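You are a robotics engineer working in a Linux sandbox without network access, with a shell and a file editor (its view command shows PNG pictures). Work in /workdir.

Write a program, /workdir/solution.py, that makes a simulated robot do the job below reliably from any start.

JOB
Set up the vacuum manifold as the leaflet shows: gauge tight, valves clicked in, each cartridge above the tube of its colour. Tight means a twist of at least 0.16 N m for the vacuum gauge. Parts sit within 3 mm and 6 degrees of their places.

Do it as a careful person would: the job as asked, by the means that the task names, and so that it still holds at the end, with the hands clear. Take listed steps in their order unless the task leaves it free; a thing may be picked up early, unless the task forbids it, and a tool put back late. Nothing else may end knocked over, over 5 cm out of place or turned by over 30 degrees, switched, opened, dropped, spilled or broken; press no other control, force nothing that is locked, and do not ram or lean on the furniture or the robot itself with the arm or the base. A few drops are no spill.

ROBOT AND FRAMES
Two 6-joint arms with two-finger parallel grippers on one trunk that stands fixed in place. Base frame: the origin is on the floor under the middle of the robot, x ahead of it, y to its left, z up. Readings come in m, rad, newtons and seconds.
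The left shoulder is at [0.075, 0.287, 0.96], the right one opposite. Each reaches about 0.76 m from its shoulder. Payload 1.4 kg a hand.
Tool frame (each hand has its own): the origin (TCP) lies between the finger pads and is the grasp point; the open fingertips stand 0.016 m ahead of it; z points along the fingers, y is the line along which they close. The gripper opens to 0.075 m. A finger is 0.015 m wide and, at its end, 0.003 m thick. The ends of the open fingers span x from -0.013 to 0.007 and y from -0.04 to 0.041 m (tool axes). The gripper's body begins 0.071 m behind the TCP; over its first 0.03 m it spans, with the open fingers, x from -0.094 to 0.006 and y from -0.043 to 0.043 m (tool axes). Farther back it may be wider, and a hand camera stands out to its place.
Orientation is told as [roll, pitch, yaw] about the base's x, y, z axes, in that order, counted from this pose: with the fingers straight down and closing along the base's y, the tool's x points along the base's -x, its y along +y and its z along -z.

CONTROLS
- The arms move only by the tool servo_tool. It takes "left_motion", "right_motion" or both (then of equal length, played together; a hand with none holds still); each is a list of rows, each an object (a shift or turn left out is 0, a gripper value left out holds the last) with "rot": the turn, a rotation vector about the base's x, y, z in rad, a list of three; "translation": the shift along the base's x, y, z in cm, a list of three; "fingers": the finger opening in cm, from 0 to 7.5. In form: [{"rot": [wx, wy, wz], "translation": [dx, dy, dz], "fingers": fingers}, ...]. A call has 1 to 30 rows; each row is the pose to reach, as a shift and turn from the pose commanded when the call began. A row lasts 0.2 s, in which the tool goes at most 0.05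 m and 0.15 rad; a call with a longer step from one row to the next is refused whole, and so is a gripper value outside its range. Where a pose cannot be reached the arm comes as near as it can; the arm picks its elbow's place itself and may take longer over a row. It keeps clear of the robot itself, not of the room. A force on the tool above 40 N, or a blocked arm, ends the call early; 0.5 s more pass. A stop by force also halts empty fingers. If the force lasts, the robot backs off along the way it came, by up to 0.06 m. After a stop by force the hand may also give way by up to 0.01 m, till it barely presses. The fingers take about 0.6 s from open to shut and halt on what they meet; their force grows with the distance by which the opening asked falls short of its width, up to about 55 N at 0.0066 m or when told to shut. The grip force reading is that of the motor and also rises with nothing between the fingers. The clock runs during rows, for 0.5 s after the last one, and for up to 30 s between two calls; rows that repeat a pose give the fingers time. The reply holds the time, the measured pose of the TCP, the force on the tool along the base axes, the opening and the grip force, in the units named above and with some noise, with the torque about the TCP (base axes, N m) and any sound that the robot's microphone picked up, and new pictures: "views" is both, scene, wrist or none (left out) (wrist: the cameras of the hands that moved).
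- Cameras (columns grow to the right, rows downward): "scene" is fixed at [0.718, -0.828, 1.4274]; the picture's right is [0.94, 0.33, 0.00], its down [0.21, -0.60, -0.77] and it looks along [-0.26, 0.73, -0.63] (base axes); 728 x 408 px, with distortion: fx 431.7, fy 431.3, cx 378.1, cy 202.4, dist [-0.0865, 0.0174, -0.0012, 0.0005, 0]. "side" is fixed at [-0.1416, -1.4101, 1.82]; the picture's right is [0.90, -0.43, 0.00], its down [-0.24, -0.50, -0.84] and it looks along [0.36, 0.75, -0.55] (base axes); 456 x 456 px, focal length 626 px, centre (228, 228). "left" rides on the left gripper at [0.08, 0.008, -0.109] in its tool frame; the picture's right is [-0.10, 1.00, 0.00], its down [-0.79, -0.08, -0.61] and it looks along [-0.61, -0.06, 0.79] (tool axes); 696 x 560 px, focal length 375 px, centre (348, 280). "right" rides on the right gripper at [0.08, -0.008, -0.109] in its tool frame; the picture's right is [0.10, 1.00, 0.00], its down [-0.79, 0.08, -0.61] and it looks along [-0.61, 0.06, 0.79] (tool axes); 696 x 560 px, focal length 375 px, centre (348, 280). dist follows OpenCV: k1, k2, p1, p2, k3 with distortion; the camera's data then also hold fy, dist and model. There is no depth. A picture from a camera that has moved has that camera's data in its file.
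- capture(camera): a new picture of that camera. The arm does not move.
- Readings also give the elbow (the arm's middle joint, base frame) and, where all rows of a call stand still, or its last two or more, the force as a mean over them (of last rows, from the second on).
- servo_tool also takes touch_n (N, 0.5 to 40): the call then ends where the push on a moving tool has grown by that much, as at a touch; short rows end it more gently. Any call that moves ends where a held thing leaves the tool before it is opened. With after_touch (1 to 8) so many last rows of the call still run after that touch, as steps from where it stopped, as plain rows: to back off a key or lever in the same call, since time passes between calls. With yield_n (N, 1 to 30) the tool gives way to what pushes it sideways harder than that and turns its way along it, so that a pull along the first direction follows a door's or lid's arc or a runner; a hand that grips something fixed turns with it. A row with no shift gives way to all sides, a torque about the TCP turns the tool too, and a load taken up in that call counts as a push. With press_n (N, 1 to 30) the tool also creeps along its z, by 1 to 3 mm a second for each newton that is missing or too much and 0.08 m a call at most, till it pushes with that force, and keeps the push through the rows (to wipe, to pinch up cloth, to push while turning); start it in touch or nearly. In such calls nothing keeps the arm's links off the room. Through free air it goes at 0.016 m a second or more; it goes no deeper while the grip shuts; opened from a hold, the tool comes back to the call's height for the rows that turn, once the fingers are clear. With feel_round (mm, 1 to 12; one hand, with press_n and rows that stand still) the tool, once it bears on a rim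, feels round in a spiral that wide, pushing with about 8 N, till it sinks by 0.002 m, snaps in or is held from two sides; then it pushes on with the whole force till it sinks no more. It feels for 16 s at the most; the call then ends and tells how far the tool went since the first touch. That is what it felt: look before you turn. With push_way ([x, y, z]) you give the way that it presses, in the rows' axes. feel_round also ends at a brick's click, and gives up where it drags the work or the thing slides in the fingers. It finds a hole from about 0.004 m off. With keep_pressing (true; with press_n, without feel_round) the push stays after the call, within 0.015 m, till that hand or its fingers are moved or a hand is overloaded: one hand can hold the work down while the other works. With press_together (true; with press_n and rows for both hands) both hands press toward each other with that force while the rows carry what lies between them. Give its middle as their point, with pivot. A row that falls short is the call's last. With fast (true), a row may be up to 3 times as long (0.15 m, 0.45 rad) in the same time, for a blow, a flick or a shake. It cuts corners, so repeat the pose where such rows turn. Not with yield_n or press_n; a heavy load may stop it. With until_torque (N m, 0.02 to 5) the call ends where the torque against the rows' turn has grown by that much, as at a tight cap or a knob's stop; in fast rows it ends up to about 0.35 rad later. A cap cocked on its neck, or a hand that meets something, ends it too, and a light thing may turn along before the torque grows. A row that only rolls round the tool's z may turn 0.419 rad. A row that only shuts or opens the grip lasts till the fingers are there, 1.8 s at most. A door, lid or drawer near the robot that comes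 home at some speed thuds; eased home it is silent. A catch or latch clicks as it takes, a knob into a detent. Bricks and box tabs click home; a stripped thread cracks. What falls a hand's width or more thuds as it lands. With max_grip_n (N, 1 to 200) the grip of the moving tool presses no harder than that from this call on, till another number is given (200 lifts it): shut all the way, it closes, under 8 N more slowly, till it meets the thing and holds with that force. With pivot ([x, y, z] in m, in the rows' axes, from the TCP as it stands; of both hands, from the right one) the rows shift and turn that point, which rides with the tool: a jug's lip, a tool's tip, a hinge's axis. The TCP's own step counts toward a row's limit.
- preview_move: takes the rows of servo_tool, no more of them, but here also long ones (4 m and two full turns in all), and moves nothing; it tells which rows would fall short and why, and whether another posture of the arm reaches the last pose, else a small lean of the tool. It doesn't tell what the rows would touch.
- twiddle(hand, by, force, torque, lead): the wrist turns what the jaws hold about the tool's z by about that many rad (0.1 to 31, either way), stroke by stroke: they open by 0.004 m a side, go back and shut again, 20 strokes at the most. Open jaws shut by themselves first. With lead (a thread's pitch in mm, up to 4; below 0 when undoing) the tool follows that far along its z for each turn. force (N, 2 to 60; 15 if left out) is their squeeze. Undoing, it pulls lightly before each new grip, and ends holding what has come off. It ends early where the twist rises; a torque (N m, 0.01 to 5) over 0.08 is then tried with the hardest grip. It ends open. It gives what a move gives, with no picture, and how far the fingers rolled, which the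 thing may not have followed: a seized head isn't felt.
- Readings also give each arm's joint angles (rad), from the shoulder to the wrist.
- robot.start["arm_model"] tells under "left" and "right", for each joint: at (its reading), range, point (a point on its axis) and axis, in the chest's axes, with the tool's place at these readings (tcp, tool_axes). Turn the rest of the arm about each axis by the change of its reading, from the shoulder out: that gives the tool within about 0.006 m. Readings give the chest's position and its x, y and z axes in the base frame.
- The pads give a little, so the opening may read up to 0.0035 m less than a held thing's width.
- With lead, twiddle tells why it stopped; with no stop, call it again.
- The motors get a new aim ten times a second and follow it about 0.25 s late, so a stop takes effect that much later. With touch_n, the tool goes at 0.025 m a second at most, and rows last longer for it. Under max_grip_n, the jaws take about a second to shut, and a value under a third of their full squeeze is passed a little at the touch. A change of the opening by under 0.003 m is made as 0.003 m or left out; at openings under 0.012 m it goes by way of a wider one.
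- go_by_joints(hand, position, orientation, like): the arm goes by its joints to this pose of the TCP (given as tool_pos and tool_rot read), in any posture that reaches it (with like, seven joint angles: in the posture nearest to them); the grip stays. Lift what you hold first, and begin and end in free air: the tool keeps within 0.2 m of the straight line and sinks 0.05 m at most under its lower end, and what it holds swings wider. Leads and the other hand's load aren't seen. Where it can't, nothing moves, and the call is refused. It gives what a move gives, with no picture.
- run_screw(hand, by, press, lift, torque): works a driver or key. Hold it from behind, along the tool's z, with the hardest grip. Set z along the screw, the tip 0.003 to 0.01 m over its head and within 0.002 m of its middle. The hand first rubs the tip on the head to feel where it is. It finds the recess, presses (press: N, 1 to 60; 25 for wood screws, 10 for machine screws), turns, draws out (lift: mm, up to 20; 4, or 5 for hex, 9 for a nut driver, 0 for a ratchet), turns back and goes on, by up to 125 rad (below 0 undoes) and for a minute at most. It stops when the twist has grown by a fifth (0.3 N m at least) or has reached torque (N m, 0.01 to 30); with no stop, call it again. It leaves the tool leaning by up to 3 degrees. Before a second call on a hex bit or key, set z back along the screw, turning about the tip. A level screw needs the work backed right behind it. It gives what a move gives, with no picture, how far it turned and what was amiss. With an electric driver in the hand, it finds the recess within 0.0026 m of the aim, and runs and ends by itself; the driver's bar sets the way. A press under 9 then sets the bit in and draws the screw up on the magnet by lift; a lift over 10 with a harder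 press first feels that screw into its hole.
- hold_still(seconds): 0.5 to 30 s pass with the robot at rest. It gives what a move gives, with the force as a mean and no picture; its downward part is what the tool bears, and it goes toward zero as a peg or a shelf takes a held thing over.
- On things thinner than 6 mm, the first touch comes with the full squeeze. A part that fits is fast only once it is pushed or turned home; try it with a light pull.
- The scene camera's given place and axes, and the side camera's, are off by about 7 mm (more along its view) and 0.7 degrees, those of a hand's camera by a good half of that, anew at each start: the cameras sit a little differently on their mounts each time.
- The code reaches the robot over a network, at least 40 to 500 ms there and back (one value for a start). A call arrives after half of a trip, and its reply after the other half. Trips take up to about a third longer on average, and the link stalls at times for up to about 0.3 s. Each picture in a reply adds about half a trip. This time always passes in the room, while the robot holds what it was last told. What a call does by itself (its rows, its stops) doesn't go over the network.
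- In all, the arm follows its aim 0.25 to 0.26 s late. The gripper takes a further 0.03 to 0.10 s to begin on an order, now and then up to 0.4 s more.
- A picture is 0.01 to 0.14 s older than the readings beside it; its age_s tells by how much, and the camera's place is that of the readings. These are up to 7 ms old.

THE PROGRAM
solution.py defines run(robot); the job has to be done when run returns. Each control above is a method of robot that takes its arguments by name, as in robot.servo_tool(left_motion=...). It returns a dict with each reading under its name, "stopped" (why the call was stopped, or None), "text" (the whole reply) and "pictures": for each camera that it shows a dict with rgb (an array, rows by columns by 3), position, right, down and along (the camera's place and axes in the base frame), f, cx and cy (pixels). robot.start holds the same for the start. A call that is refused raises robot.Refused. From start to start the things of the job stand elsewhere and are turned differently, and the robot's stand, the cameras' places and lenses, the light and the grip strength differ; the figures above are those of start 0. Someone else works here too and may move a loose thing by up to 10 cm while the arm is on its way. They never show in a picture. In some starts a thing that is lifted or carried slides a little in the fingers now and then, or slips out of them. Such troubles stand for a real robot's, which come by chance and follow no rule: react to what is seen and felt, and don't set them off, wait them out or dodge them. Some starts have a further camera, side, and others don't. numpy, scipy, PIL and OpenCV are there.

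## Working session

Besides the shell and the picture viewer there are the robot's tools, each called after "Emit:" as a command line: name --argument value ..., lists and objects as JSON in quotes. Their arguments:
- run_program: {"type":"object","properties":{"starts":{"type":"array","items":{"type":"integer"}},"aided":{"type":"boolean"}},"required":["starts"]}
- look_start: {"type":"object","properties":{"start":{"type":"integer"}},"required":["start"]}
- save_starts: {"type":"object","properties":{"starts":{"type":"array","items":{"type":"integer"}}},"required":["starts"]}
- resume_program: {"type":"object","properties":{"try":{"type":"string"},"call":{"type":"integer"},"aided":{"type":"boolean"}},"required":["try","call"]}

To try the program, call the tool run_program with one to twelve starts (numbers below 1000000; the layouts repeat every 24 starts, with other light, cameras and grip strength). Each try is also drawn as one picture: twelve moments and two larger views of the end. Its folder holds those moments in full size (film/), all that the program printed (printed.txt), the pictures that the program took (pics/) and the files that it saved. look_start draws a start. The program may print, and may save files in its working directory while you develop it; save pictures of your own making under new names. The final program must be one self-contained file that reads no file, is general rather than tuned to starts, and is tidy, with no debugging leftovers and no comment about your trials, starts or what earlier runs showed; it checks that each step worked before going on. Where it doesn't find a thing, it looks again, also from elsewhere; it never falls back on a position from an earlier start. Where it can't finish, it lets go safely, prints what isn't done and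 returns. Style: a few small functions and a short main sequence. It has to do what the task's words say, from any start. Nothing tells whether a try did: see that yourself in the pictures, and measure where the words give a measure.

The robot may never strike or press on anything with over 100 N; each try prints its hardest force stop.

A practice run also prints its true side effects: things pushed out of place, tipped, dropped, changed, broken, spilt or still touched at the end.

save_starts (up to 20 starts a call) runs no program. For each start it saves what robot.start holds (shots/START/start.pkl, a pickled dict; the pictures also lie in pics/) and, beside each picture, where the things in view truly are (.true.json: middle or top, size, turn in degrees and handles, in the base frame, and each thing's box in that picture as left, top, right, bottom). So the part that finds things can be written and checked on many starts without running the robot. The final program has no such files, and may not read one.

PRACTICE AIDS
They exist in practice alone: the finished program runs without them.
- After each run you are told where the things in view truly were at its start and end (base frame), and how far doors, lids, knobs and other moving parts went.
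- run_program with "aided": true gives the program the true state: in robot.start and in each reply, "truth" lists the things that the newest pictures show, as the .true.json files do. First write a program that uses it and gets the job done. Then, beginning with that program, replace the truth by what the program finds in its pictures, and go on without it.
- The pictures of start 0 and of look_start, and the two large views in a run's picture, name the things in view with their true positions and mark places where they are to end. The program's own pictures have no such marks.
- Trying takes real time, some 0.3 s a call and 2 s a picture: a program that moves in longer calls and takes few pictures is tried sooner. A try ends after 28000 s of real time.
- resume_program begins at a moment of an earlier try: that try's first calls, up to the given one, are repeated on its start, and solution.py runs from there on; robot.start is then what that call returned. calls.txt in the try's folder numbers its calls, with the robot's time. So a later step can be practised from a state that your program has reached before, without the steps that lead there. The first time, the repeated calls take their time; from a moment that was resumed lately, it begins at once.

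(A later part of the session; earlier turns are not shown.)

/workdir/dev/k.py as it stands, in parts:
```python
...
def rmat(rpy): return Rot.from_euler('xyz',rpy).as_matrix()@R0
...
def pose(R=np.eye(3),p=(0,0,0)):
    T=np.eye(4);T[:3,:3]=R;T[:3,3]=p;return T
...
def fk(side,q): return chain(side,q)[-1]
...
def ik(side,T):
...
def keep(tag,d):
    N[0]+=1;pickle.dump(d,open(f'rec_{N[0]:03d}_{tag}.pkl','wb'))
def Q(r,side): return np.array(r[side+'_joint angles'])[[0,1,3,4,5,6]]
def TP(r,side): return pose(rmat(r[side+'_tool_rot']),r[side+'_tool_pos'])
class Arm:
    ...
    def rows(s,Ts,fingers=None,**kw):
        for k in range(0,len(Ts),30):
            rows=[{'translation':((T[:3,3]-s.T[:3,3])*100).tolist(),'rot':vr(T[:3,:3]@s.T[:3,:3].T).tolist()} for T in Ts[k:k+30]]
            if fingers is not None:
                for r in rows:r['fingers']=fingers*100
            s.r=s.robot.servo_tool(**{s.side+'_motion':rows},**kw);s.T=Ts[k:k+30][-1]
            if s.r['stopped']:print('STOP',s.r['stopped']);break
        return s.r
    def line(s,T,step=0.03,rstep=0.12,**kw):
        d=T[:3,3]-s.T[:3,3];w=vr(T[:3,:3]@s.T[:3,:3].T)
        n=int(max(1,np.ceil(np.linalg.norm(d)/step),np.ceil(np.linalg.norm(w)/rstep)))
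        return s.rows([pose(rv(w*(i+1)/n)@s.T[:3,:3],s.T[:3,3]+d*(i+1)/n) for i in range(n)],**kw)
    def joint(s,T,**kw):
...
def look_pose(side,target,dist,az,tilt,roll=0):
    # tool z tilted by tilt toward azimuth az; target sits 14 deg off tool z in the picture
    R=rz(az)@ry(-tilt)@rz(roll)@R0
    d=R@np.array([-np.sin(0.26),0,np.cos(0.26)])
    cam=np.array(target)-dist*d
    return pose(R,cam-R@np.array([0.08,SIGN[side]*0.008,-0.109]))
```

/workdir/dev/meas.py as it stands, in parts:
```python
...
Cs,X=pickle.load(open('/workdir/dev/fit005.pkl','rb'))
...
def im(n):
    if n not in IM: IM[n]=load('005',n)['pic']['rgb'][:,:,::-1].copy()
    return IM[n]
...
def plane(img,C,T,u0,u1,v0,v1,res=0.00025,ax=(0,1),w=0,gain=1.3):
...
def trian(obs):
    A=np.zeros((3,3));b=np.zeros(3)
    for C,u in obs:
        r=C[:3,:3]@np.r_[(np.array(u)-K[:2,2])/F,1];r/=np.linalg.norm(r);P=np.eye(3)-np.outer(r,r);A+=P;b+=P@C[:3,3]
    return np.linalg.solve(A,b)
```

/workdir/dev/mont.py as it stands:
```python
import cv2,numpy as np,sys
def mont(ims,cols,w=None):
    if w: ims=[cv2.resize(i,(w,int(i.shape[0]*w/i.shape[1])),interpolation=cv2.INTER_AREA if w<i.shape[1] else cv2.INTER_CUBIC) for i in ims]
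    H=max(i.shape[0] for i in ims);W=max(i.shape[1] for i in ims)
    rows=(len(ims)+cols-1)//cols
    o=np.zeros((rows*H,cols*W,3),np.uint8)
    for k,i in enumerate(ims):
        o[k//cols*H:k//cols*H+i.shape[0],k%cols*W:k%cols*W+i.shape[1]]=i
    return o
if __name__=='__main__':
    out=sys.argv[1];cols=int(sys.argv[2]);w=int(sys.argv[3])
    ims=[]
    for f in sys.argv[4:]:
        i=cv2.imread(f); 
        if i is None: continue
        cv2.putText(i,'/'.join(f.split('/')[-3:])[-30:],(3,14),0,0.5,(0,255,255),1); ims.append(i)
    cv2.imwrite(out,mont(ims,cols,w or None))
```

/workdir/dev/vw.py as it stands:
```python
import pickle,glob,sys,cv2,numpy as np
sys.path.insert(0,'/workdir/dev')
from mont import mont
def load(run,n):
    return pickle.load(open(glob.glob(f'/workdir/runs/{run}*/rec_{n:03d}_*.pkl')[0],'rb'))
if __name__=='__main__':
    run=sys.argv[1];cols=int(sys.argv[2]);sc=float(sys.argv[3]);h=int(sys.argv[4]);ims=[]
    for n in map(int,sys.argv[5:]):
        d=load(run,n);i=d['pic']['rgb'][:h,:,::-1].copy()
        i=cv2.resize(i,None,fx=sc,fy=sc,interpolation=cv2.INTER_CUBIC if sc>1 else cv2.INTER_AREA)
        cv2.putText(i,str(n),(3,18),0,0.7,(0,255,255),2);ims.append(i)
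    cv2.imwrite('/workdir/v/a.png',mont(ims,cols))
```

View /workdir/v/a.png

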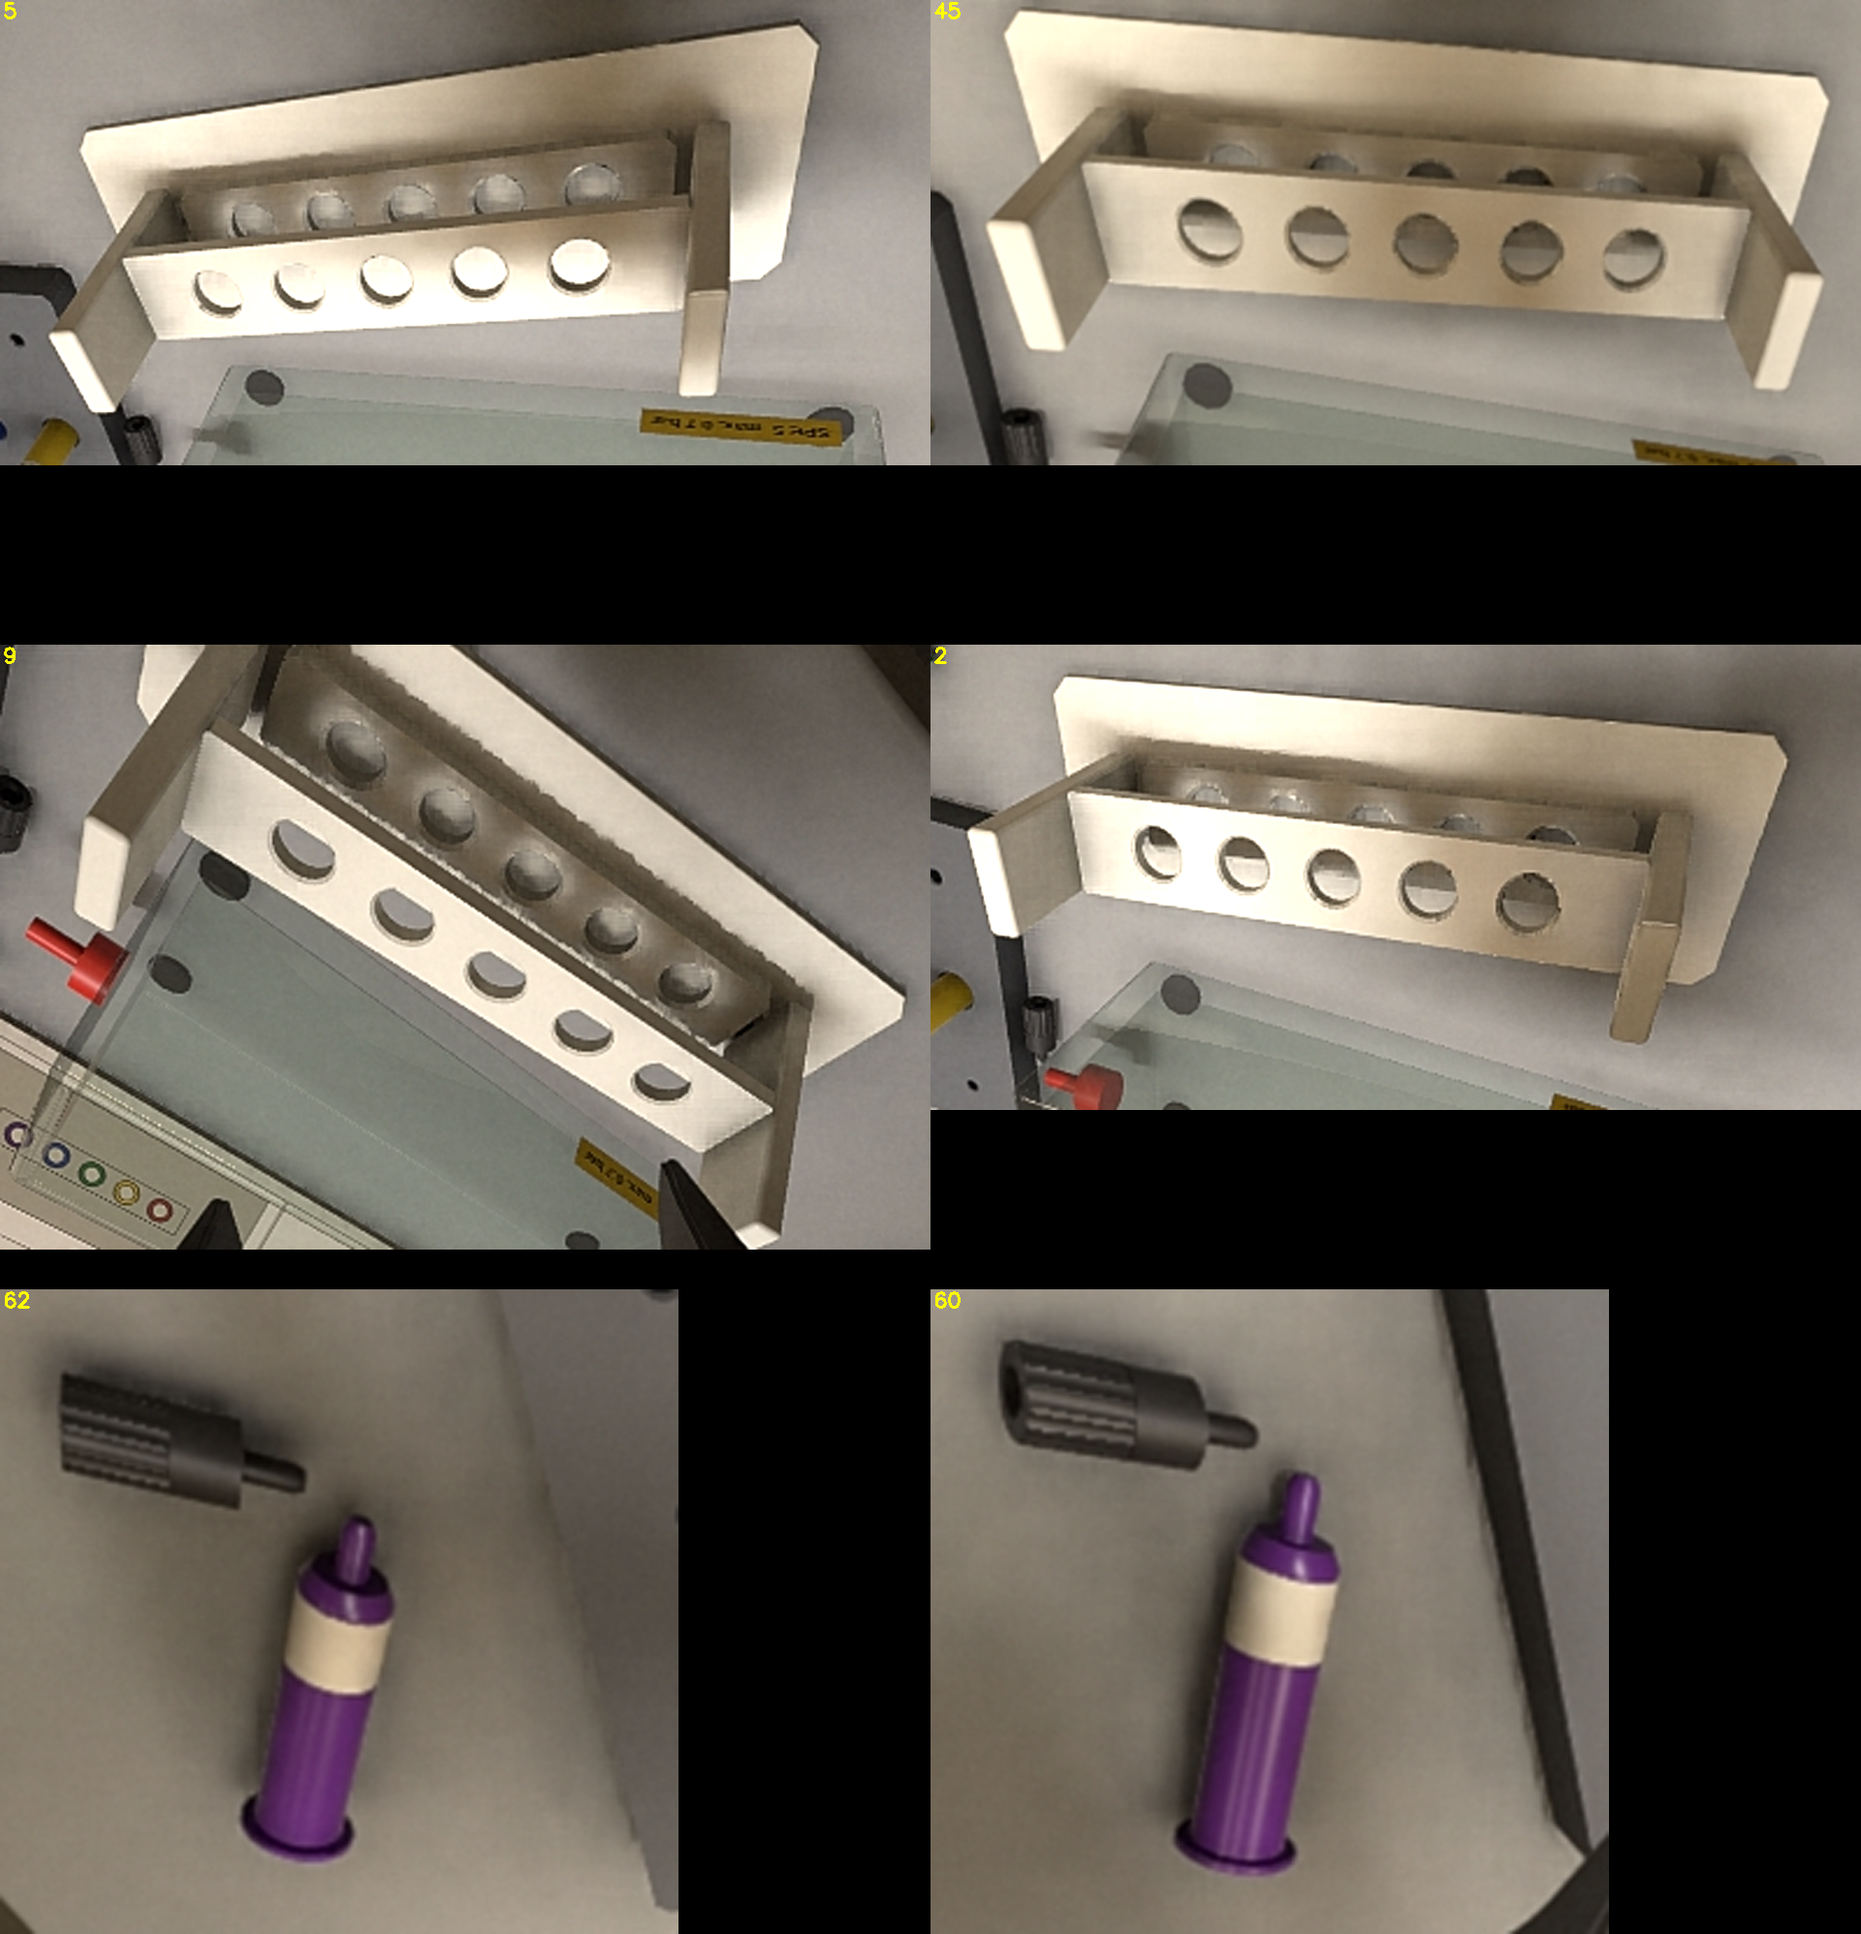

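```bash
cd /workdir/dev; python3 - <<'E'
from meas import *
def px(n,off,s,u): return (Cs[n-1],(np.array(u)*1920/1886-off[:2]+.5)/s-.5+off[2:])
o5=np.array([0,0,200,0]);o45=np.array([960,0,100,0]);o9=np.array([0,665,150,0]);o2=np.array([960,665,190,20])
T=pose(rz(np.radians(-83)),(0.39,-0.043,0.74))
def show(name,l): print(name,((inv(T)@np.r_[trian([px(n,o,2.4,u) for n,o,u in l]),1])[:3]*1000).round(1))
show('shelf corner',[(5,o5,(125,262)),(45,o45,(1098,165)),(9,o9,(212,740)),(2,o2,(1084,803))])
show('shelf corner',[(5,o5,(160,344)),(45,o45,(1125,287)),(9,o9,(184,842)),(2,o2,(1099,904))])
show('shelf corner',[(5,o5,(697,209)),(45,o45,(1773,211)),(9,o9,(782,1126))])
show('hole',[(5,o5,(392,283)),(45,o45,(1445,247)),(9,o9,(502,989)),(2,o2,(1351,888))])
show('hole',[(5,o5,(221,297)),(45,o45,(1226,234)),(9,o9,(307,862)),(2,o2,(1174,864))])
show('hole',[(5,o5,(588,269)),(45,o45,(1656,263)),(9,o9,(670,1096)),(2,o2,(1548,915))])
show('cup',[(5,o5,(415,207)),(9,o9,(541,887))])
show('base',[(5,o5,(828,47)),(45,o45,(1853,103)),(9,o9,(916,1014)),(2,o2,(1811,770))])
show('base',[(5,o5,(808,24)),(45,o45,(1840,78)),(2,o2,(1798,746))])
show('base',[(5,o5,(81,151)),(45,o45,(1018,36)),(2,o2,(1069,706))])
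show('post',[(5,o5,(51,337)),(45,o45,(1000,224)),(9,o9,(89,827)),(2,o2,(981,842))])
show('post',[(5,o5,(117,416)),(45,o45,(1081,355)),(9,o9,(113,943)),(2,o2,(1034,949))])
show('foot',[(5,o5,(268,393)),(45,o45,(1224,390)),(9,o9,(227,888)),(2,o2,(1197,1008))])
Tc=pose(rz(np.radians(175)),(0.453,0.272,0.74))
Ts=pose(rz(np.radians(-90.3)),(0.496,-0.299,0.74))
Tt=pose(rz(np.radians(-90.3)),(0.496,-0.03,0.74))
ims=[plane(im(24),Cs[23],Tc,-.145,.145,-.06,.06,0.00033,w=0.025),plane(im(27),Cs[26],Tc,-.145,.145,-.06,.06,0.00033,w=0.025),
plane(im(24),Cs[23],Tc,-.145,.145,-.06,.06,0.00033,w=0.043),plane(im(27),Cs[26],Tc,-.145,.145,-.06,.06,0.00033,w=0.043),
plane(im(57),Cs[56],Ts,-.145,.145,-.08,.08,0.00033,w=0.015,gain=2),plane(im(64),Cs[63],Ts,-.145,.145,-.08,.08,0.00033,w=0.015,gain=2),
plane(im(5),Cs[4],Tt,-.145,.145,-.08,.08,0.00033,w=0.0,gain=2),plane(im(44),Cs[43],Tt,-.145,.145,-.08,.08,0.00033,w=0.0,gain=2)]
cv2.imwrite('../v/a.png',mont(ims,2))
E
```

```text
shelf corner [86.1  0.3 39.9]
shelf corner [85.9 31.7 40.3]
shelf corner [-92.5  -3.3  42.3]
hole [-3.6 14.3 39.4]
hole [56.3 15.4 39.2]
hole [-63.6  13.7  39.2]
cup [-3.7 11.1 -0.7]
base [-125.   -18.9  -13.5]
base [-117.9  -25.9   -7. ]
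base [118.6 -15.6  -9.4]
post [96.3  1.7 80. ]
post [87.  32.8 78.9]
foot [ 78.   92.  -11.2]
```

View /workdir/v/a.png

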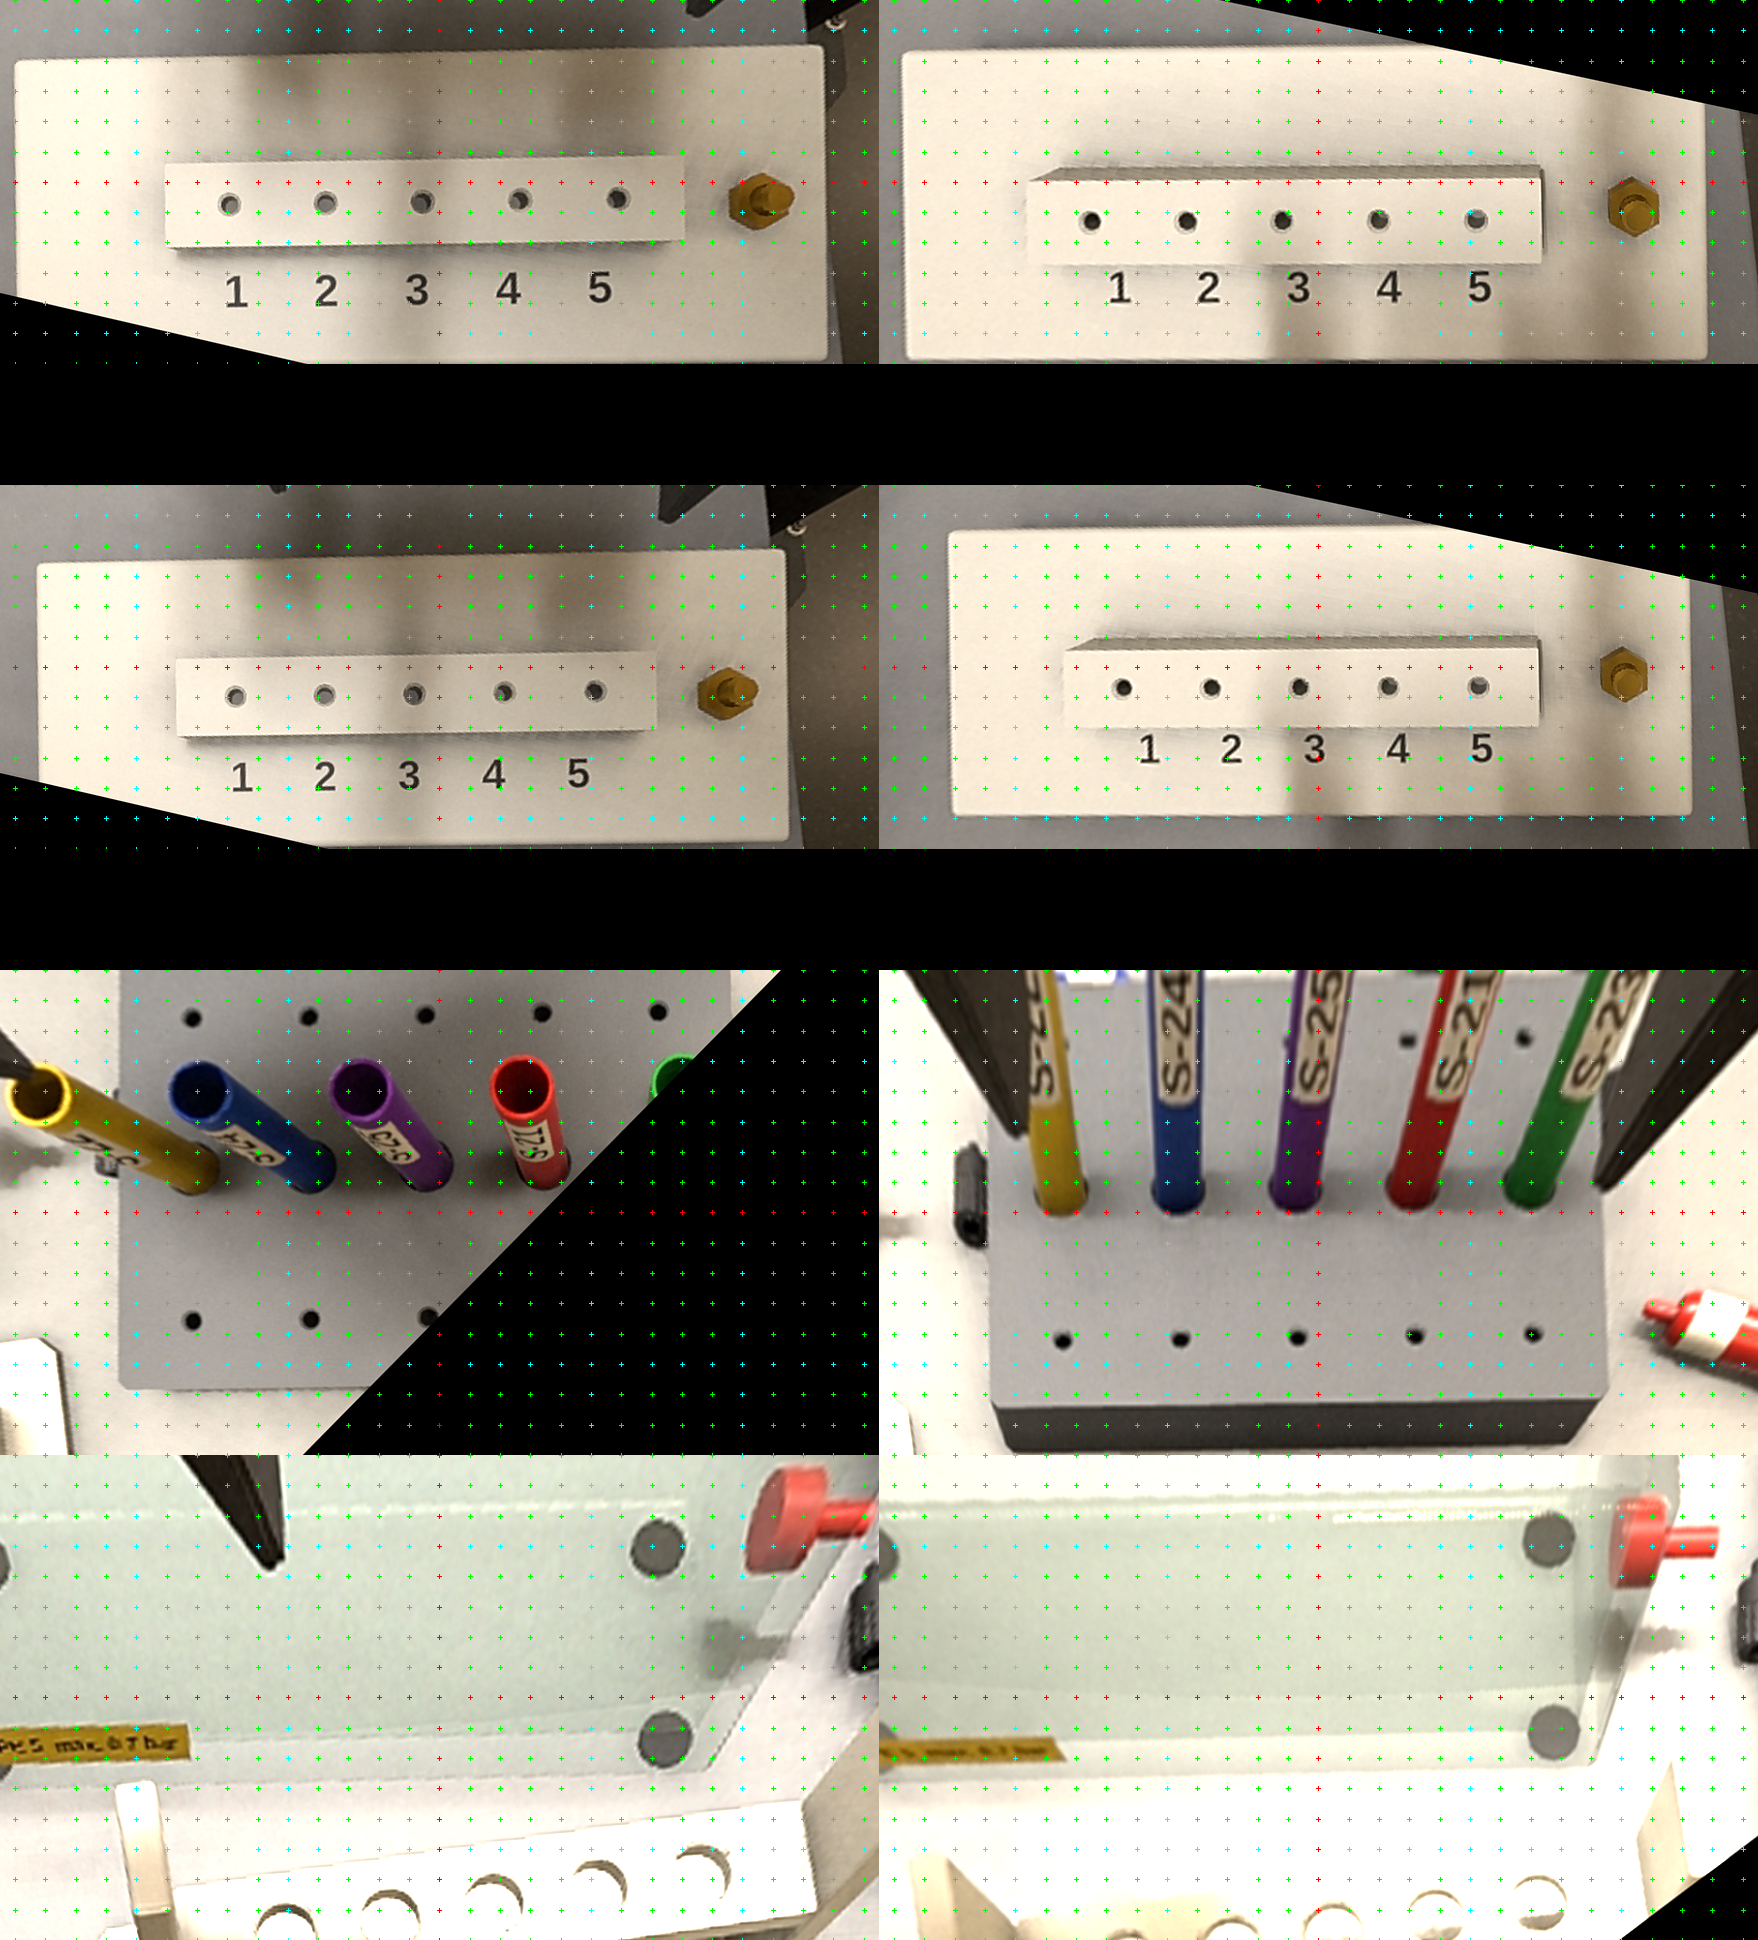

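```bash
cd /workdir; cat > dev/expB.py <<'E'
from k import *
def run(robot):
    L=Arm(robot,'left');R=Arm(robot,'right')
    def shot(A,tag):
        A.rows([A.T]*2,views='wrist');r=A.r
        d={k:v for k,v in r.items() if k not in('text','pictures')};d.update(pic=r['pictures'][A.side],side=A.side,cmd=A.T);keep(tag,d)
    # left camera looks at the right gripper
    tg=np.array([0.42,-0.2,1.0])
    TL=look_pose('left',tg+[0,0,0.05],0.36,-1.2,1.25);print(ik('left',TL))
    L.joint(TL)
    for yaw,g in((-1.2+np.pi,0.016),(-1.2+np.pi/2,0.016),(-1.2,0.016),(-1.2,0.075),(-1.2,0.0),(-2.0,0.016),(-0.4,0.04),(1.1,0.075)):
        R.joint(pose(rmat([0,0,yaw]),tg),fingers=g);R.rows([R.T]*4);R.show();shot(L,'g');shot(R,'own')
    L.joint(look_pose('left',tg+[0,0,0.02],0.25,-1.2,1.25))
    for yaw,g in((-1.2+np.pi/2,0.016),(-1.2,0.016),(-1.2+np.pi,0.016)):
        R.joint(pose(rmat([0,0,yaw]),tg),fingers=g);R.rows([R.T]*4);R.show();shot(L,'g')
    L.joint(fk('left',[-0.3,0.0,1.57,1.3,1.57,0]))
    # dead band
    T0=pose(rmat([0,-0.9,0.4]),(0.48,-0.1,0.95));R.joint(T0);R.show('start')
    for ax in range(3):
        for k in(1,2,3,4,6,8,7,6,5,4,2,0):
            T=T0.copy();T[ax,3]+=k/1000;R.rows([T]*2);print(ax,k,((TP(R.r,'right')[:3,3]-T0[:3,3])*1000).round(1),((Q(R.r,'right')-ik('right',T))*1000).round(0))
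    # dither
    q0=ik('right',T0)
    for amp in(0.03,0.03,0.02,-0.02,-0.03):
        R.rows([fk('right',q0+amp*(1-i/10)*(-1)**(i//2)*np.array([.5,1,-1,1,1,1])) for i in range(11)]);R.show('dither')
    R.rows([R.T]*10);R.show('wait')
    # stiffness on the table
    for Rm,p in((rmat([0,0,0]),(0.40,-0.52,0.78)),(rmat([0,-0.45,0]),(0.55,-0.52,0.78))):
        T=pose(Rm,p);U=T.copy();U[2,3]=0.95;R.joint(U,fingers=0);R.line(T);R.show('down')
        for k in range(14):
            T=T.copy();T[2,3]-=0.005;R.rows([T]*3);R.show('push')
            if R.r['stopped'] or abs(R.r['right_ft_force'][2])>22:break
            if k%3==0:shot(R,'push')
        R.line(U);R.show()
E
cat > solution.py <<'E'
import sys;sys.path.insert(0,'/workdir/dev')
from expB import run
E
cd dev; python3 -c "
from k import *
tg=np.array([0.42,-0.2,1.0])
for d,z in((.36,.05),(.25,.02)):
  T=look_pose('left',tg+[0,0,z],d,-1.2,1.25);print(T[:3,3],ik('left',T))
for yaw in(-1.2+np.pi,-1.2+np.pi/2,-1.2,-2,1.1):print(ik('right',pose(rmat([0,0,yaw]),tg)))
print(ik('right',pose(rmat([0,-0.9,0.4]),(0.48,-0.1,0.95))),ik('right',pose(rmat([0,-0.45,0]),(0.55,-0.52,0.95))),ik('right',pose(rmat([0,0,0]),(0.4,-0.52,0.95))))
"
```

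```text
[0.329  0.0121 1.1134] [ 0.6168 -0.2852  2.0103  0.2246  1.0209 -0.2051]
[ 0.3687 -0.0902  1.0767] [ 0.7844  0.084   1.8337  0.0015  1.1776 -0.1383]
[ 0.389   0.398   1.2661  1.4776  1.5708 -1.5526]
[ 0.2815  0.6225  0.9244  1.5946  1.5708 -0.0893]
[0.1556 0.4368 1.2106 1.4942 1.5708 1.3556]
[0.1738 0.2927 1.4089 1.44   1.5708 2.1738]
[ 0.3512  0.5528  1.0358  1.553   1.5708 -0.7488]
[0.457  0.1801 1.9781 0.0841 1.6155 0.0355] [-0.4484  0.9714  0.5261  1.2336  1.3811 -0.4088] [-0.5203  0.7102  0.9811  1.4503  1.5708 -0.5203]
```

```bash
cd /workdir; sed -i 's/tg=np.array(\[0.42,-0.2,1.0\])/tg=np.array([0.40,-0.2,0.93])/; s/(-2.0,0.016)/(-1.8,0.016)/; s/0.25,-1.2,1.25/0.28,-1.2,1.25/' dev/expB.py; cd dev; python3 -c "
from k import *
tg=np.array([0.40,-0.2,.93])
for d,z in((.36,.05),(.28,.02)):
  T=look_pose('left',tg+[0,0,z],d,-1.2,1.25);print(T[:3,3],ik('left',T))
for yaw in(-1.2+np.pi,-1.2+np.pi/2,-1.2,-1.8,1.1):print(ik('right',pose(rmat([0,0,yaw]),tg)))
"
```

```text
[0.309  0.0121 1.0434] [ 0.6632 -0.3379  2.3273 -0.0496  1.0641 -0.1855]
[ 0.3379 -0.0623  1.0086] [ 0.7908 -0.007   2.2086 -0.2833  1.1836 -0.1359]
[ 0.4104  0.3252  1.6445  1.1719  1.5708 -1.5312]
[ 0.2954  0.5015  1.3936  1.2465  1.5708 -0.0754]
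[0.1642 0.3533 1.6064 1.1818 1.5708 1.3642]
[0.1715 0.2556 1.7352 1.1508 1.5708 1.9715]
[ 0.369   0.4515  1.4678  1.2224  1.5708 -0.731 ]
```

Emit:
run_program --starts '[0]'

```text
start 0: the program ran to its end; ended at 183 s after 131 calls; force stops 0; side effects: none; picture: runs/006_start0/film.png
truly, at the start (base frame, m): collection rack middle [0.39, -0.043, 0.786], turned -83.0 degrees; manifold cover middle [0.453, 0.272, 0.765], turned 175.0 degrees; collection tube middle [0.496, -0.339, 0.783], turned -90.0 degrees; sorbent cartridge middle [0.452, -0.46, 0.748], turned -20.0 degrees; collection tube middle [0.497, -0.219, 0.783], turned -90.0 degrees; sorbent cartridge middle [0.615, -0.321, 0.748], turned 68.0 degrees; collection tube middle [0.495, -0.379, 0.783], turned -90.0 degrees; sorbent cartridge middle [0.339, -0.234, 0.748], turned 109.0 degrees; collection tube middle [0.496, -0.259, 0.783], turned -90.0 degrees; sorbent cartridge middle [0.589, -0.218, 0.748], turned 165.0 degrees; collection tube middle [0.496, -0.299, 0.783], turned -90.0 degrees; sorbent cartridge middle [0.373, -0.335, 0.748], turned -28.0 degrees; vacuum gauge middle [0.675, 0.284, 0.755], turned 133.0 degrees; flow valve middle [0.609, -0.42, 0.747], turned 141.0 degrees; flow valve middle [0.37, -0.288, 0.747], turned -24.0 degrees; flow valve middle [0.515, -0.185, 0.747], turned -1.0 degrees
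truly, at the end (base frame, m): collection rack middle [0.39, -0.043, 0.786], turned -83.0 degrees; manifold cover middle [0.453, 0.272, 0.765], turned 175.0 degrees; collection tube middle [0.496, -0.339, 0.783], turned -90.0 degrees; sorbent cartridge middle [0.452, -0.46, 0.748], turned -20.0 degrees; collection tube middle [0.497, -0.219, 0.783], turned -90.0 degrees; sorbent cartridge middle [0.615, -0.321, 0.748], turned 68.0 degrees; collection tube middle [0.495, -0.379, 0.783], turned -90.0 degrees; sorbent cartridge middle [0.339, -0.234, 0.748], turned 109.0 degrees; collection tube middle [0.496, -0.259, 0.783], turned -90.0 degrees; sorbent cartridge middle [0.589, -0.218, 0.748], turned 165.0 degrees; collection tube middle [0.496, -0.299, 0.783], turned -90.0 degrees; sorbent cartridge middle [0.373, -0.335, 0.748], turned -28.0 degrees; vacuum gauge middle [0.675, 0.284, 0.755], turned 133.0 degrees; flow valve middle [0.609, -0.42, 0.747], turned 141.0 degrees; flow valve middle [0.531, -0.414, 0.747], turned 163.0 degrees; flow valve middle [0.6, -0.361, 0.747], turned -140.0 degrees
 err [-1.   0.7 -5.7] dq [ 3.  9. 12. -5. 10.  7.] F [-0.8, 0.7, -0.5] [-0.01, -0.01, -0.01] gap 0.0 42.0 
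down right t 159.3 cmd [ 0.55 -0.52  0.78] err [-4.4  0.4 -1.2] dq [-1. -6. 15.  4.  5. -3.] F [-2.5, 0.6, 0.1] [0.02, 0.08, 0.02] gap 0.0 42.1 
push right t 160.5 cmd [ 0.55  -0.52   0.775] err [-2.2 -0.8  1.4] dq [-2. -5.  2.  7.  5. -3.] F [-1.6, -0.2, -0.1] [0.04, 0.0, 0.02] gap 0.0 42.6 
push right t 162.7 cmd [ 0.55 -0.52  0.77] err [-1.5 -0.9  1.7] dq [-2. -4. -2. 10.  5. -3.] F [-0.9, 0.8, 0.7] [0.0, 0.02, 0.0] gap 0.0 42.3 
push right t 163.9 cmd [ 0.55  -0.52   0.765] err [ 0.7 -2.1  4.8] dq [-1. -8. -2.  5.  5. -3.] F [0.6, 0.0, 0.5] [-0.02, -0.01, 0.01] gap 0.0 42.3 
push right t 165.1 cmd [ 0.55 -0.52  0.76] err [-0.4 -1.9  3.5] dq [-2. -6. -3.  7.  5. -3.] F [-0.5, 0.1, 1.2] [-0.04, 0.06, -0.03] gap 0.0 42.3 
push right t 167.3 cmd [ 0.55  -0.52   0.755] err [-0.8 -1.7  1.7] dq [-2. -1. -8. 13.  5. -3.] F [-0.9, 0.6, 0.1] [-0.03, 0.07, 0.03] gap 0.0 42.1 
push right t 168.5 cmd [ 0.55 -0.52  0.75] err [ 0.8 -2.4  4.3] dq [-2. -3. -9.  9.  5. -3.] F [-1.0, 1.3, 1.4] [0.0, -0.01, -0.01] gap 0.0 42.2 
push right t 169.7 cmd [ 0.55  -0.52   0.745] err [ 0.8 -2.6  3.6] dq [-2. -3. -9.  9.  5. -3.] F [-0.5, -0.5, 0.5] [-0.03, 0.02, 0.0] gap 0.0 42.5 
push right t 171.9 cmd [ 0.55 -0.52  0.74] err [ 0.9 -2.4  7.6] dq [ -2. -11. -13.  19.   5.  -3.] F [-1.2, 0.6, 3.4] [0.02, 0.0, 0.03] gap 0.0 42.3 
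push right t 173.1 cmd [ 0.55  -0.52   0.735] err [ 0.9 -2.1 12.4] dq [ -2. -22. -12.  31.   5.  -3.] F [-2.4, 0.2, 4.3] [-0.02, 0.05, 0.01] gap 0.0 42.5 
push right t 174.3 cmd [ 0.55 -0.52  0.73] err [ 0.9 -2.5 17.3] dq [ -2. -30. -15.  42.   5.  -3.] F [-3.8, 1.1, 5.5] [-0.02, -0.02, 0.03] gap 0.0 42.2 
push right t 176.5 cmd [ 0.55  -0.52   0.725] err [ 0.8 -2.6 22.2] dq [ -2. -41. -13.  51.   5.  -3.] F [-4.2, 2.1, 7.4] [0.0, 0.01, 0.07] gap 0.0 42.3 
push right t 177.7 cmd [ 0.55 -0.52  0.72] err [ 0.9 -2.6 27.4] dq [ -2. -52. -15.  62.   5.  -1.] F [-5.8, 3.0, 9.9] [0.02, 0.02, 0.04] gap 0.0 42.0 
push right t 178.8 cmd [ 0.55  -0.52   0.715] err [ 0.9 -2.9 32.2] dq [ -2. -60. -20.  79.   5.  -1.] F [-7.6, 3.3, 12.6] [-0.04, 0.03, 0.06] gap 0.0 42.1 
push right t 181.1 cmd [ 0.55 -0.52  0.71] err [ 1.1 -2.9 37.1] dq [ -2. -71. -19.  89.   3.   1.] F [-8.3, 3.2, 14.1] [-0.06, 0.0, 0.05] gap 0.0 42.2 
 right t 183.3 cmd [ 0.55 -0.52  0.95] err [ 0.3 -0.8 -2.5] dq [ -1.  27. -43.  23.   5.   4.] F [0.3, 0.0, 0.7] [-0.04, 0.0, 0.02] gap 0.0 42.4
```

```bash
cd /workdir; cut -c1-190 runs/006_start0/printed.txt | sed -n '12,75p'; python3 dev/vw.py 006 3 0.95 420 1 3 5 7 9 11 13 15 17 18 19 2
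```

```text
 right t 67.7 cmd [ 0.4  -0.2   0.93] err [ 1.  -1.4 -1.6] dq [-5.  8. -6.  1. -2.  6.] F [-0.2, 0.2, -0.5] [-0.03, -0.03, 0.01] gap 0.0158 0.1 
start right t 75.3 cmd [ 0.48 -0.1   0.95] err [ 1.4 -2.4 -1.7] dq [-7.  5. -2.  3. -4. -2.] F [2.2, 1.9, 0.5] [-0.03, -0.01, -0.03] gap 0.0158 0.1 
0 1 [ 1.  -1.8 -2.2] [-4.  4.  3.  1. -4. -2.]
0 2 [ 1.5 -1.2 -1.4] [-3.  0.  4.  1. -3. -1.]
0 3 [ 2.6 -1.   0.1] [-1. -3.  4. -0. -2. -0.]
0 4 [ 3.1 -1.3 -0.1] [-2. -5.  6. -1. -1.  1.]
0 6 [ 5.  -0.7  0. ] [ 0. -5.  5. -2.  1.  2.]
0 8 [ 6.8 -0.5 -0.7] [ 2. -4.  8. -2.  3.  3.]
0 7 [ 6.7 -0.4 -0.6] [ 0. -1.  4. -2.  2.  3.]
0 6 [ 6.6 -0.3 -0.7] [-1.  1.  0. -2.  1.  2.]
0 5 [ 6.2  0.5 -0.7] [-1.  5. -4. -1.  0.  1.]
0 4 [ 5.5  0.3 -0.7] [-2.  6. -5. -1. -1.  1.]
0 2 [ 3.9 -0.7 -0.8] [-5.  7. -5.  1. -3. -1.]
0 0 [ 2.1 -0.4 -0.8] [-3.  8. -8.  2. -4. -2.]
1 1 [ 1.5  0.8 -0.8] [-4.  6. -6.  1. -3. -2.]
1 2 [ 1.1  1.9 -0.8] [-3.  5. -4.  1. -3. -2.]
1 3 [ 1.1  1.9 -0.8] [-5.  3. -2.  1. -5. -3.]
1 4 [ 0.7  2.7 -0.6] [-4.  1. -0.  0. -5. -4.]
1 6 [-0.1  3.8 -0.6] [-6. -2.  4. -1. -6. -3.]
1 8 [0.2 6.4 0.6] [-6. -5.  3. -2. -6. -4.]
1 7 [0.4 6.2 0.7] [-3. -1.  1. -1. -6. -2.]
1 6 [0.7 5.7 0.7] [-3.  0. -1. -1. -4. -1.]
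1 5 [0.9 5.3 0.7] [-1.  2. -3. -0. -2.  1.]
1 4 [0.7 4.7 0.4] [ 1.  3. -3.  0. -0.  2.]
1 2 [ 1.2  2.8 -0.8] [ 1.  7. -5. -1.  1.  5.]
1 0 [ 1.7  1.8 -0.7] [ 2.  8. -8. -0.  3.  7.]
2 1 [ 1.7  1.6 -0.3] [ 2.  9. -5. -4.  3.  7.]
2 2 [1.6 1.5 1.3] [ 2.  5. -3. -8.  3.  7.]
2 3 [0.8 0.9 2. ] [ 2.  4. -0. -5.  3.  7.]
2 4 [0.5 0.7 1.7] [ 2.  5.  3. -7.  3.  7.]
2 6 [-0.7 -0.2  2.6] [-0.  3.  7. -5.  3.  7.]
2 8 [-0.2 -0.2  4.6] [-0.  5.  5. -6.  3.  7.]
2 7 [-0.2 -0.1  4.6] [-0.  4.  3. -2.  3.  7.]
2 6 [-0.1 -0.3  4.5] [-0.  2.  0.  2.  1.  5.]
2 5 [ 0.1 -0.4  4.3] [-1.  2. -2.  2.  1.  5.]
2 4 [ 0.1 -0.1  4.3] [-0.  0. -2.  5.  1.  5.]
2 2 [0.2 0.2 3.4] [-0. -2. -3.  1.  3.  5.]
2 0 [-0.7 -0.2  1.1] [-0. -4.  1.  2.  3.  5.]
dither right t 113.6 cmd [ 0.48 -0.1   0.95] err [ 0.9 -0.1  0.6] dq [-0.  2. -2. -0.  1. -2.] F [1.0, 1.4, 0.2] [-0.01, 0.07, -0.02] gap 0.0158 0.0 
dither right t 116.4 cmd [ 0.48 -0.1   0.95] err [-0.3 -0.4  0.1] dq [ 2. -0. -2.  5.  6.  2.] F [-1.0, -0.8, 0.1] [0.0, -0.01, 0.0] gap 0.0158 0.1 
dither right t 119.2 cmd [ 0.48 -0.1   0.95] err [-0.4 -0.3 -0.1] dq [-0. -0. -1.  5.  3. -0.] F [-0.4, 0.3, -1.0] [0.02, -0.01, 0.01] gap 0.0158 0.2 
dither right t 122.0 cmd [ 0.48 -0.1   0.95] err [ 0.6 -0.4  0.1] dq [-0.  2. -1. -0.  3. -2.] F [0.0, 0.4, 0.4] [0.03, 0.02, 0.02] gap 0.0158 0.0 
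dither right t 124.8 cmd [ 0.48 -0.1   0.95] err [ 0.3 -0.1 -0.6] dq [-0.  3. -4.  3.  1. -2.] F [1.6, -0.1, -0.1] [-0.02, 0.02, -0.02] gap 0.0158 0.1 
wait right t 127.4 cmd [ 0.48 -0.1   0.95] err [ 0.3 -0.1 -0.5] dq [-0.  3. -4.  3.  1. -4.] F [0.1, 0.3, -0.1] [0.03, 0.01, 0.01] gap 0.0158 0.0 
down right t 132.2 cmd [ 0.4  -0.52  0.78] err [-1.1 -1.8  2.9] dq [ -4. -11.   5.  -0.   5.   2.] F [0.7, -0.4, 0.2] [0.01, 0.08, 0.01] gap 0.0 42.5 
push right t 133.4 cmd [ 0.4   -0.52   0.775] err [-0.1 -1.7  3.4] dq [ -2. -10.   2.   1.   5.   2.] F [0.9, -0.7, -0.3] [0.0, 0.01, 0.02] gap 0.0 42.5 
push right t 135.6 cmd [ 0.4  -0.52  0.77] err [ 0.2 -2.   3.4] dq [-2. -9.  3. -0.  5.  2.] F [1.0, -0.2, -0.3] [-0.03, 0.04, 0.02] gap 0.0 42.1 
push right t 136.8 cmd [ 0.4   -0.52   0.765] err [-0.4 -1.8  2.8] dq [-2. -9.  2.  1.  5.  2.] F [-0.4, -0.3, -0.1] [0.02, -0.01, 0.0] gap 0.0 42.1 
push right t 138.0 cmd [ 0.4  -0.52  0.76] err [-0.4 -1.6  2.9] dq [ -2. -10.   5.  -1.   5.   2.] F [-0.3, 0.0, 0.5] [-0.02, 0.03, -0.02] gap 0.0 42.7 
push right t 140.2 cmd [ 0.4   -0.52   0.755] err [-0.5 -1.9  2.7] dq [-4. -6.  2.  1.  5.  2.] F [0.8, -0.2, -0.3] [0.02, -0.01, -0.02] gap 0.0 42.5 
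push right t 141.3 cmd [ 0.4  -0.52  0.75] err [-0.3 -1.9  5.6] dq [ -4. -13.  -1.  11.   5.   2.] F [-0.3, -0.3, 3.6] [-0.04, 0.01, 0.04] gap 0.0 42.4 
push right t 142.5 cmd [ 0.4   -0.52   0.745] err [-0.2 -1.6 10.5] dq [ -2. -22.  -3.  24.   5.   2.] F [-0.7, -0.1, 4.7] [-0.01, 0.01, 0.03] gap 0.0 42.3 
push right t 144.8 cmd [ 0.4  -0.52  0.74] err [-0.3 -1.8 15.5] dq [ -2. -33.  -5.  37.   5.   2.] F [-1.1, -0.3, 6.8] [0.02, 0.03, 0.02] gap 0.0 42.2 
push right t 145.9 cmd [ 0.4   -0.52   0.735] err [-0.4 -2.1 20.4] dq [ -2. -44.  -9.  49.   5.   2.] F [-1.7, 1.5, 8.6] [0.02, 0.01, -0.02] gap 0.0 42.4 
push right t 147.1 cmd [ 0.4  -0.52  0.73] err [-0.5 -2.2 25.3] dq [ -2. -56. -10.  62.   9.   2.] F [-3.1, 2.7, 9.6] [0.03, 0.01, 0.0] gap 0.0 42.0 
push right t 149.3 cmd [ 0.4   -0.52   0.725] err [-0.3 -2.  30.3] dq [  0. -63. -15.  79.  10.   2.] F [-3.0, 1.9, 13.0] [0.05, 0.03, -0.02] gap 0.0 42.4 
push right t 150.5 cmd [ 0.4  -0.52  0.72] err [-0.3 -2.2 35.2] dq [  0. -73. -17.  93.  14.   3.] F [-2.9, 2.5, 15.6] [0.01, 0.0, -0.01] gap 0.0 42.0 
push right t 151.7 cmd [ 0.4   -0.52   0.715] err [-0.8 -2.6 40.1] dq [  0. -82. -22. 110.  16.   3.] F [-3.1, 2.2, 17.0] [0.04, 0.06, -0.03] gap 0.0 42.2 
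push right t 154.0 cmd [ 0.4  -0.52  0.71] err [-0.7 -2.7 45.1] dq [  2. -90. -29. 128.  21.   5.] F [-2.4, 2.9, 19.3] [0.05, 0.04, -0.04] gap 0.0 42.6 
 right t 156.1 cmd [ 0.4  -0.52  0.95] err [-1.   0.7 -5.7] dq [ 3.  9. 12. -5. 10.  7.] F [-0.8, 0.7, -0.5] [-0.01, -0.01, -0.01] gap 0.0 42.0 
down right t 159.3 cmd [ 0.55 -0.52  0.78] err [-4.4  0.4 -1.2] dq [-1. -6. 15.  4.  5. -3.] F [-2.5, 0.6, 0.1] [0.02, 0.08, 0.02] gap 0.0 42.1 
push right t 160.5 cmd [ 0.55  -0.52   0.775] err [-2.2 -0.8  1.4] dq [-2. -5.  2.  7.  5. -3.] F [-1.6, -0.2, -0.1] [0.04, 0.0, 0.02] gap 0.0 42.6 
push right t 162.7 cmd [ 0.55 -0.52  0.77] err [-1.5 -0.9  1.7] dq [-2. -4. -2. 10.  5. -3.] F [-0.9, 0.8, 0.7] [0.0, 0.02, 0.0] gap 0.0 42.3 
push right t 163.9 cmd [ 0.55  -0.52   0.765] err [ 0.7 -2.1  4.8] dq [-1. -8. -2.  5.  5. -3.] F [0.6, 0.0, 0.5] [-0.02, -0.01, 0.01] gap 0.0 42.3 
```

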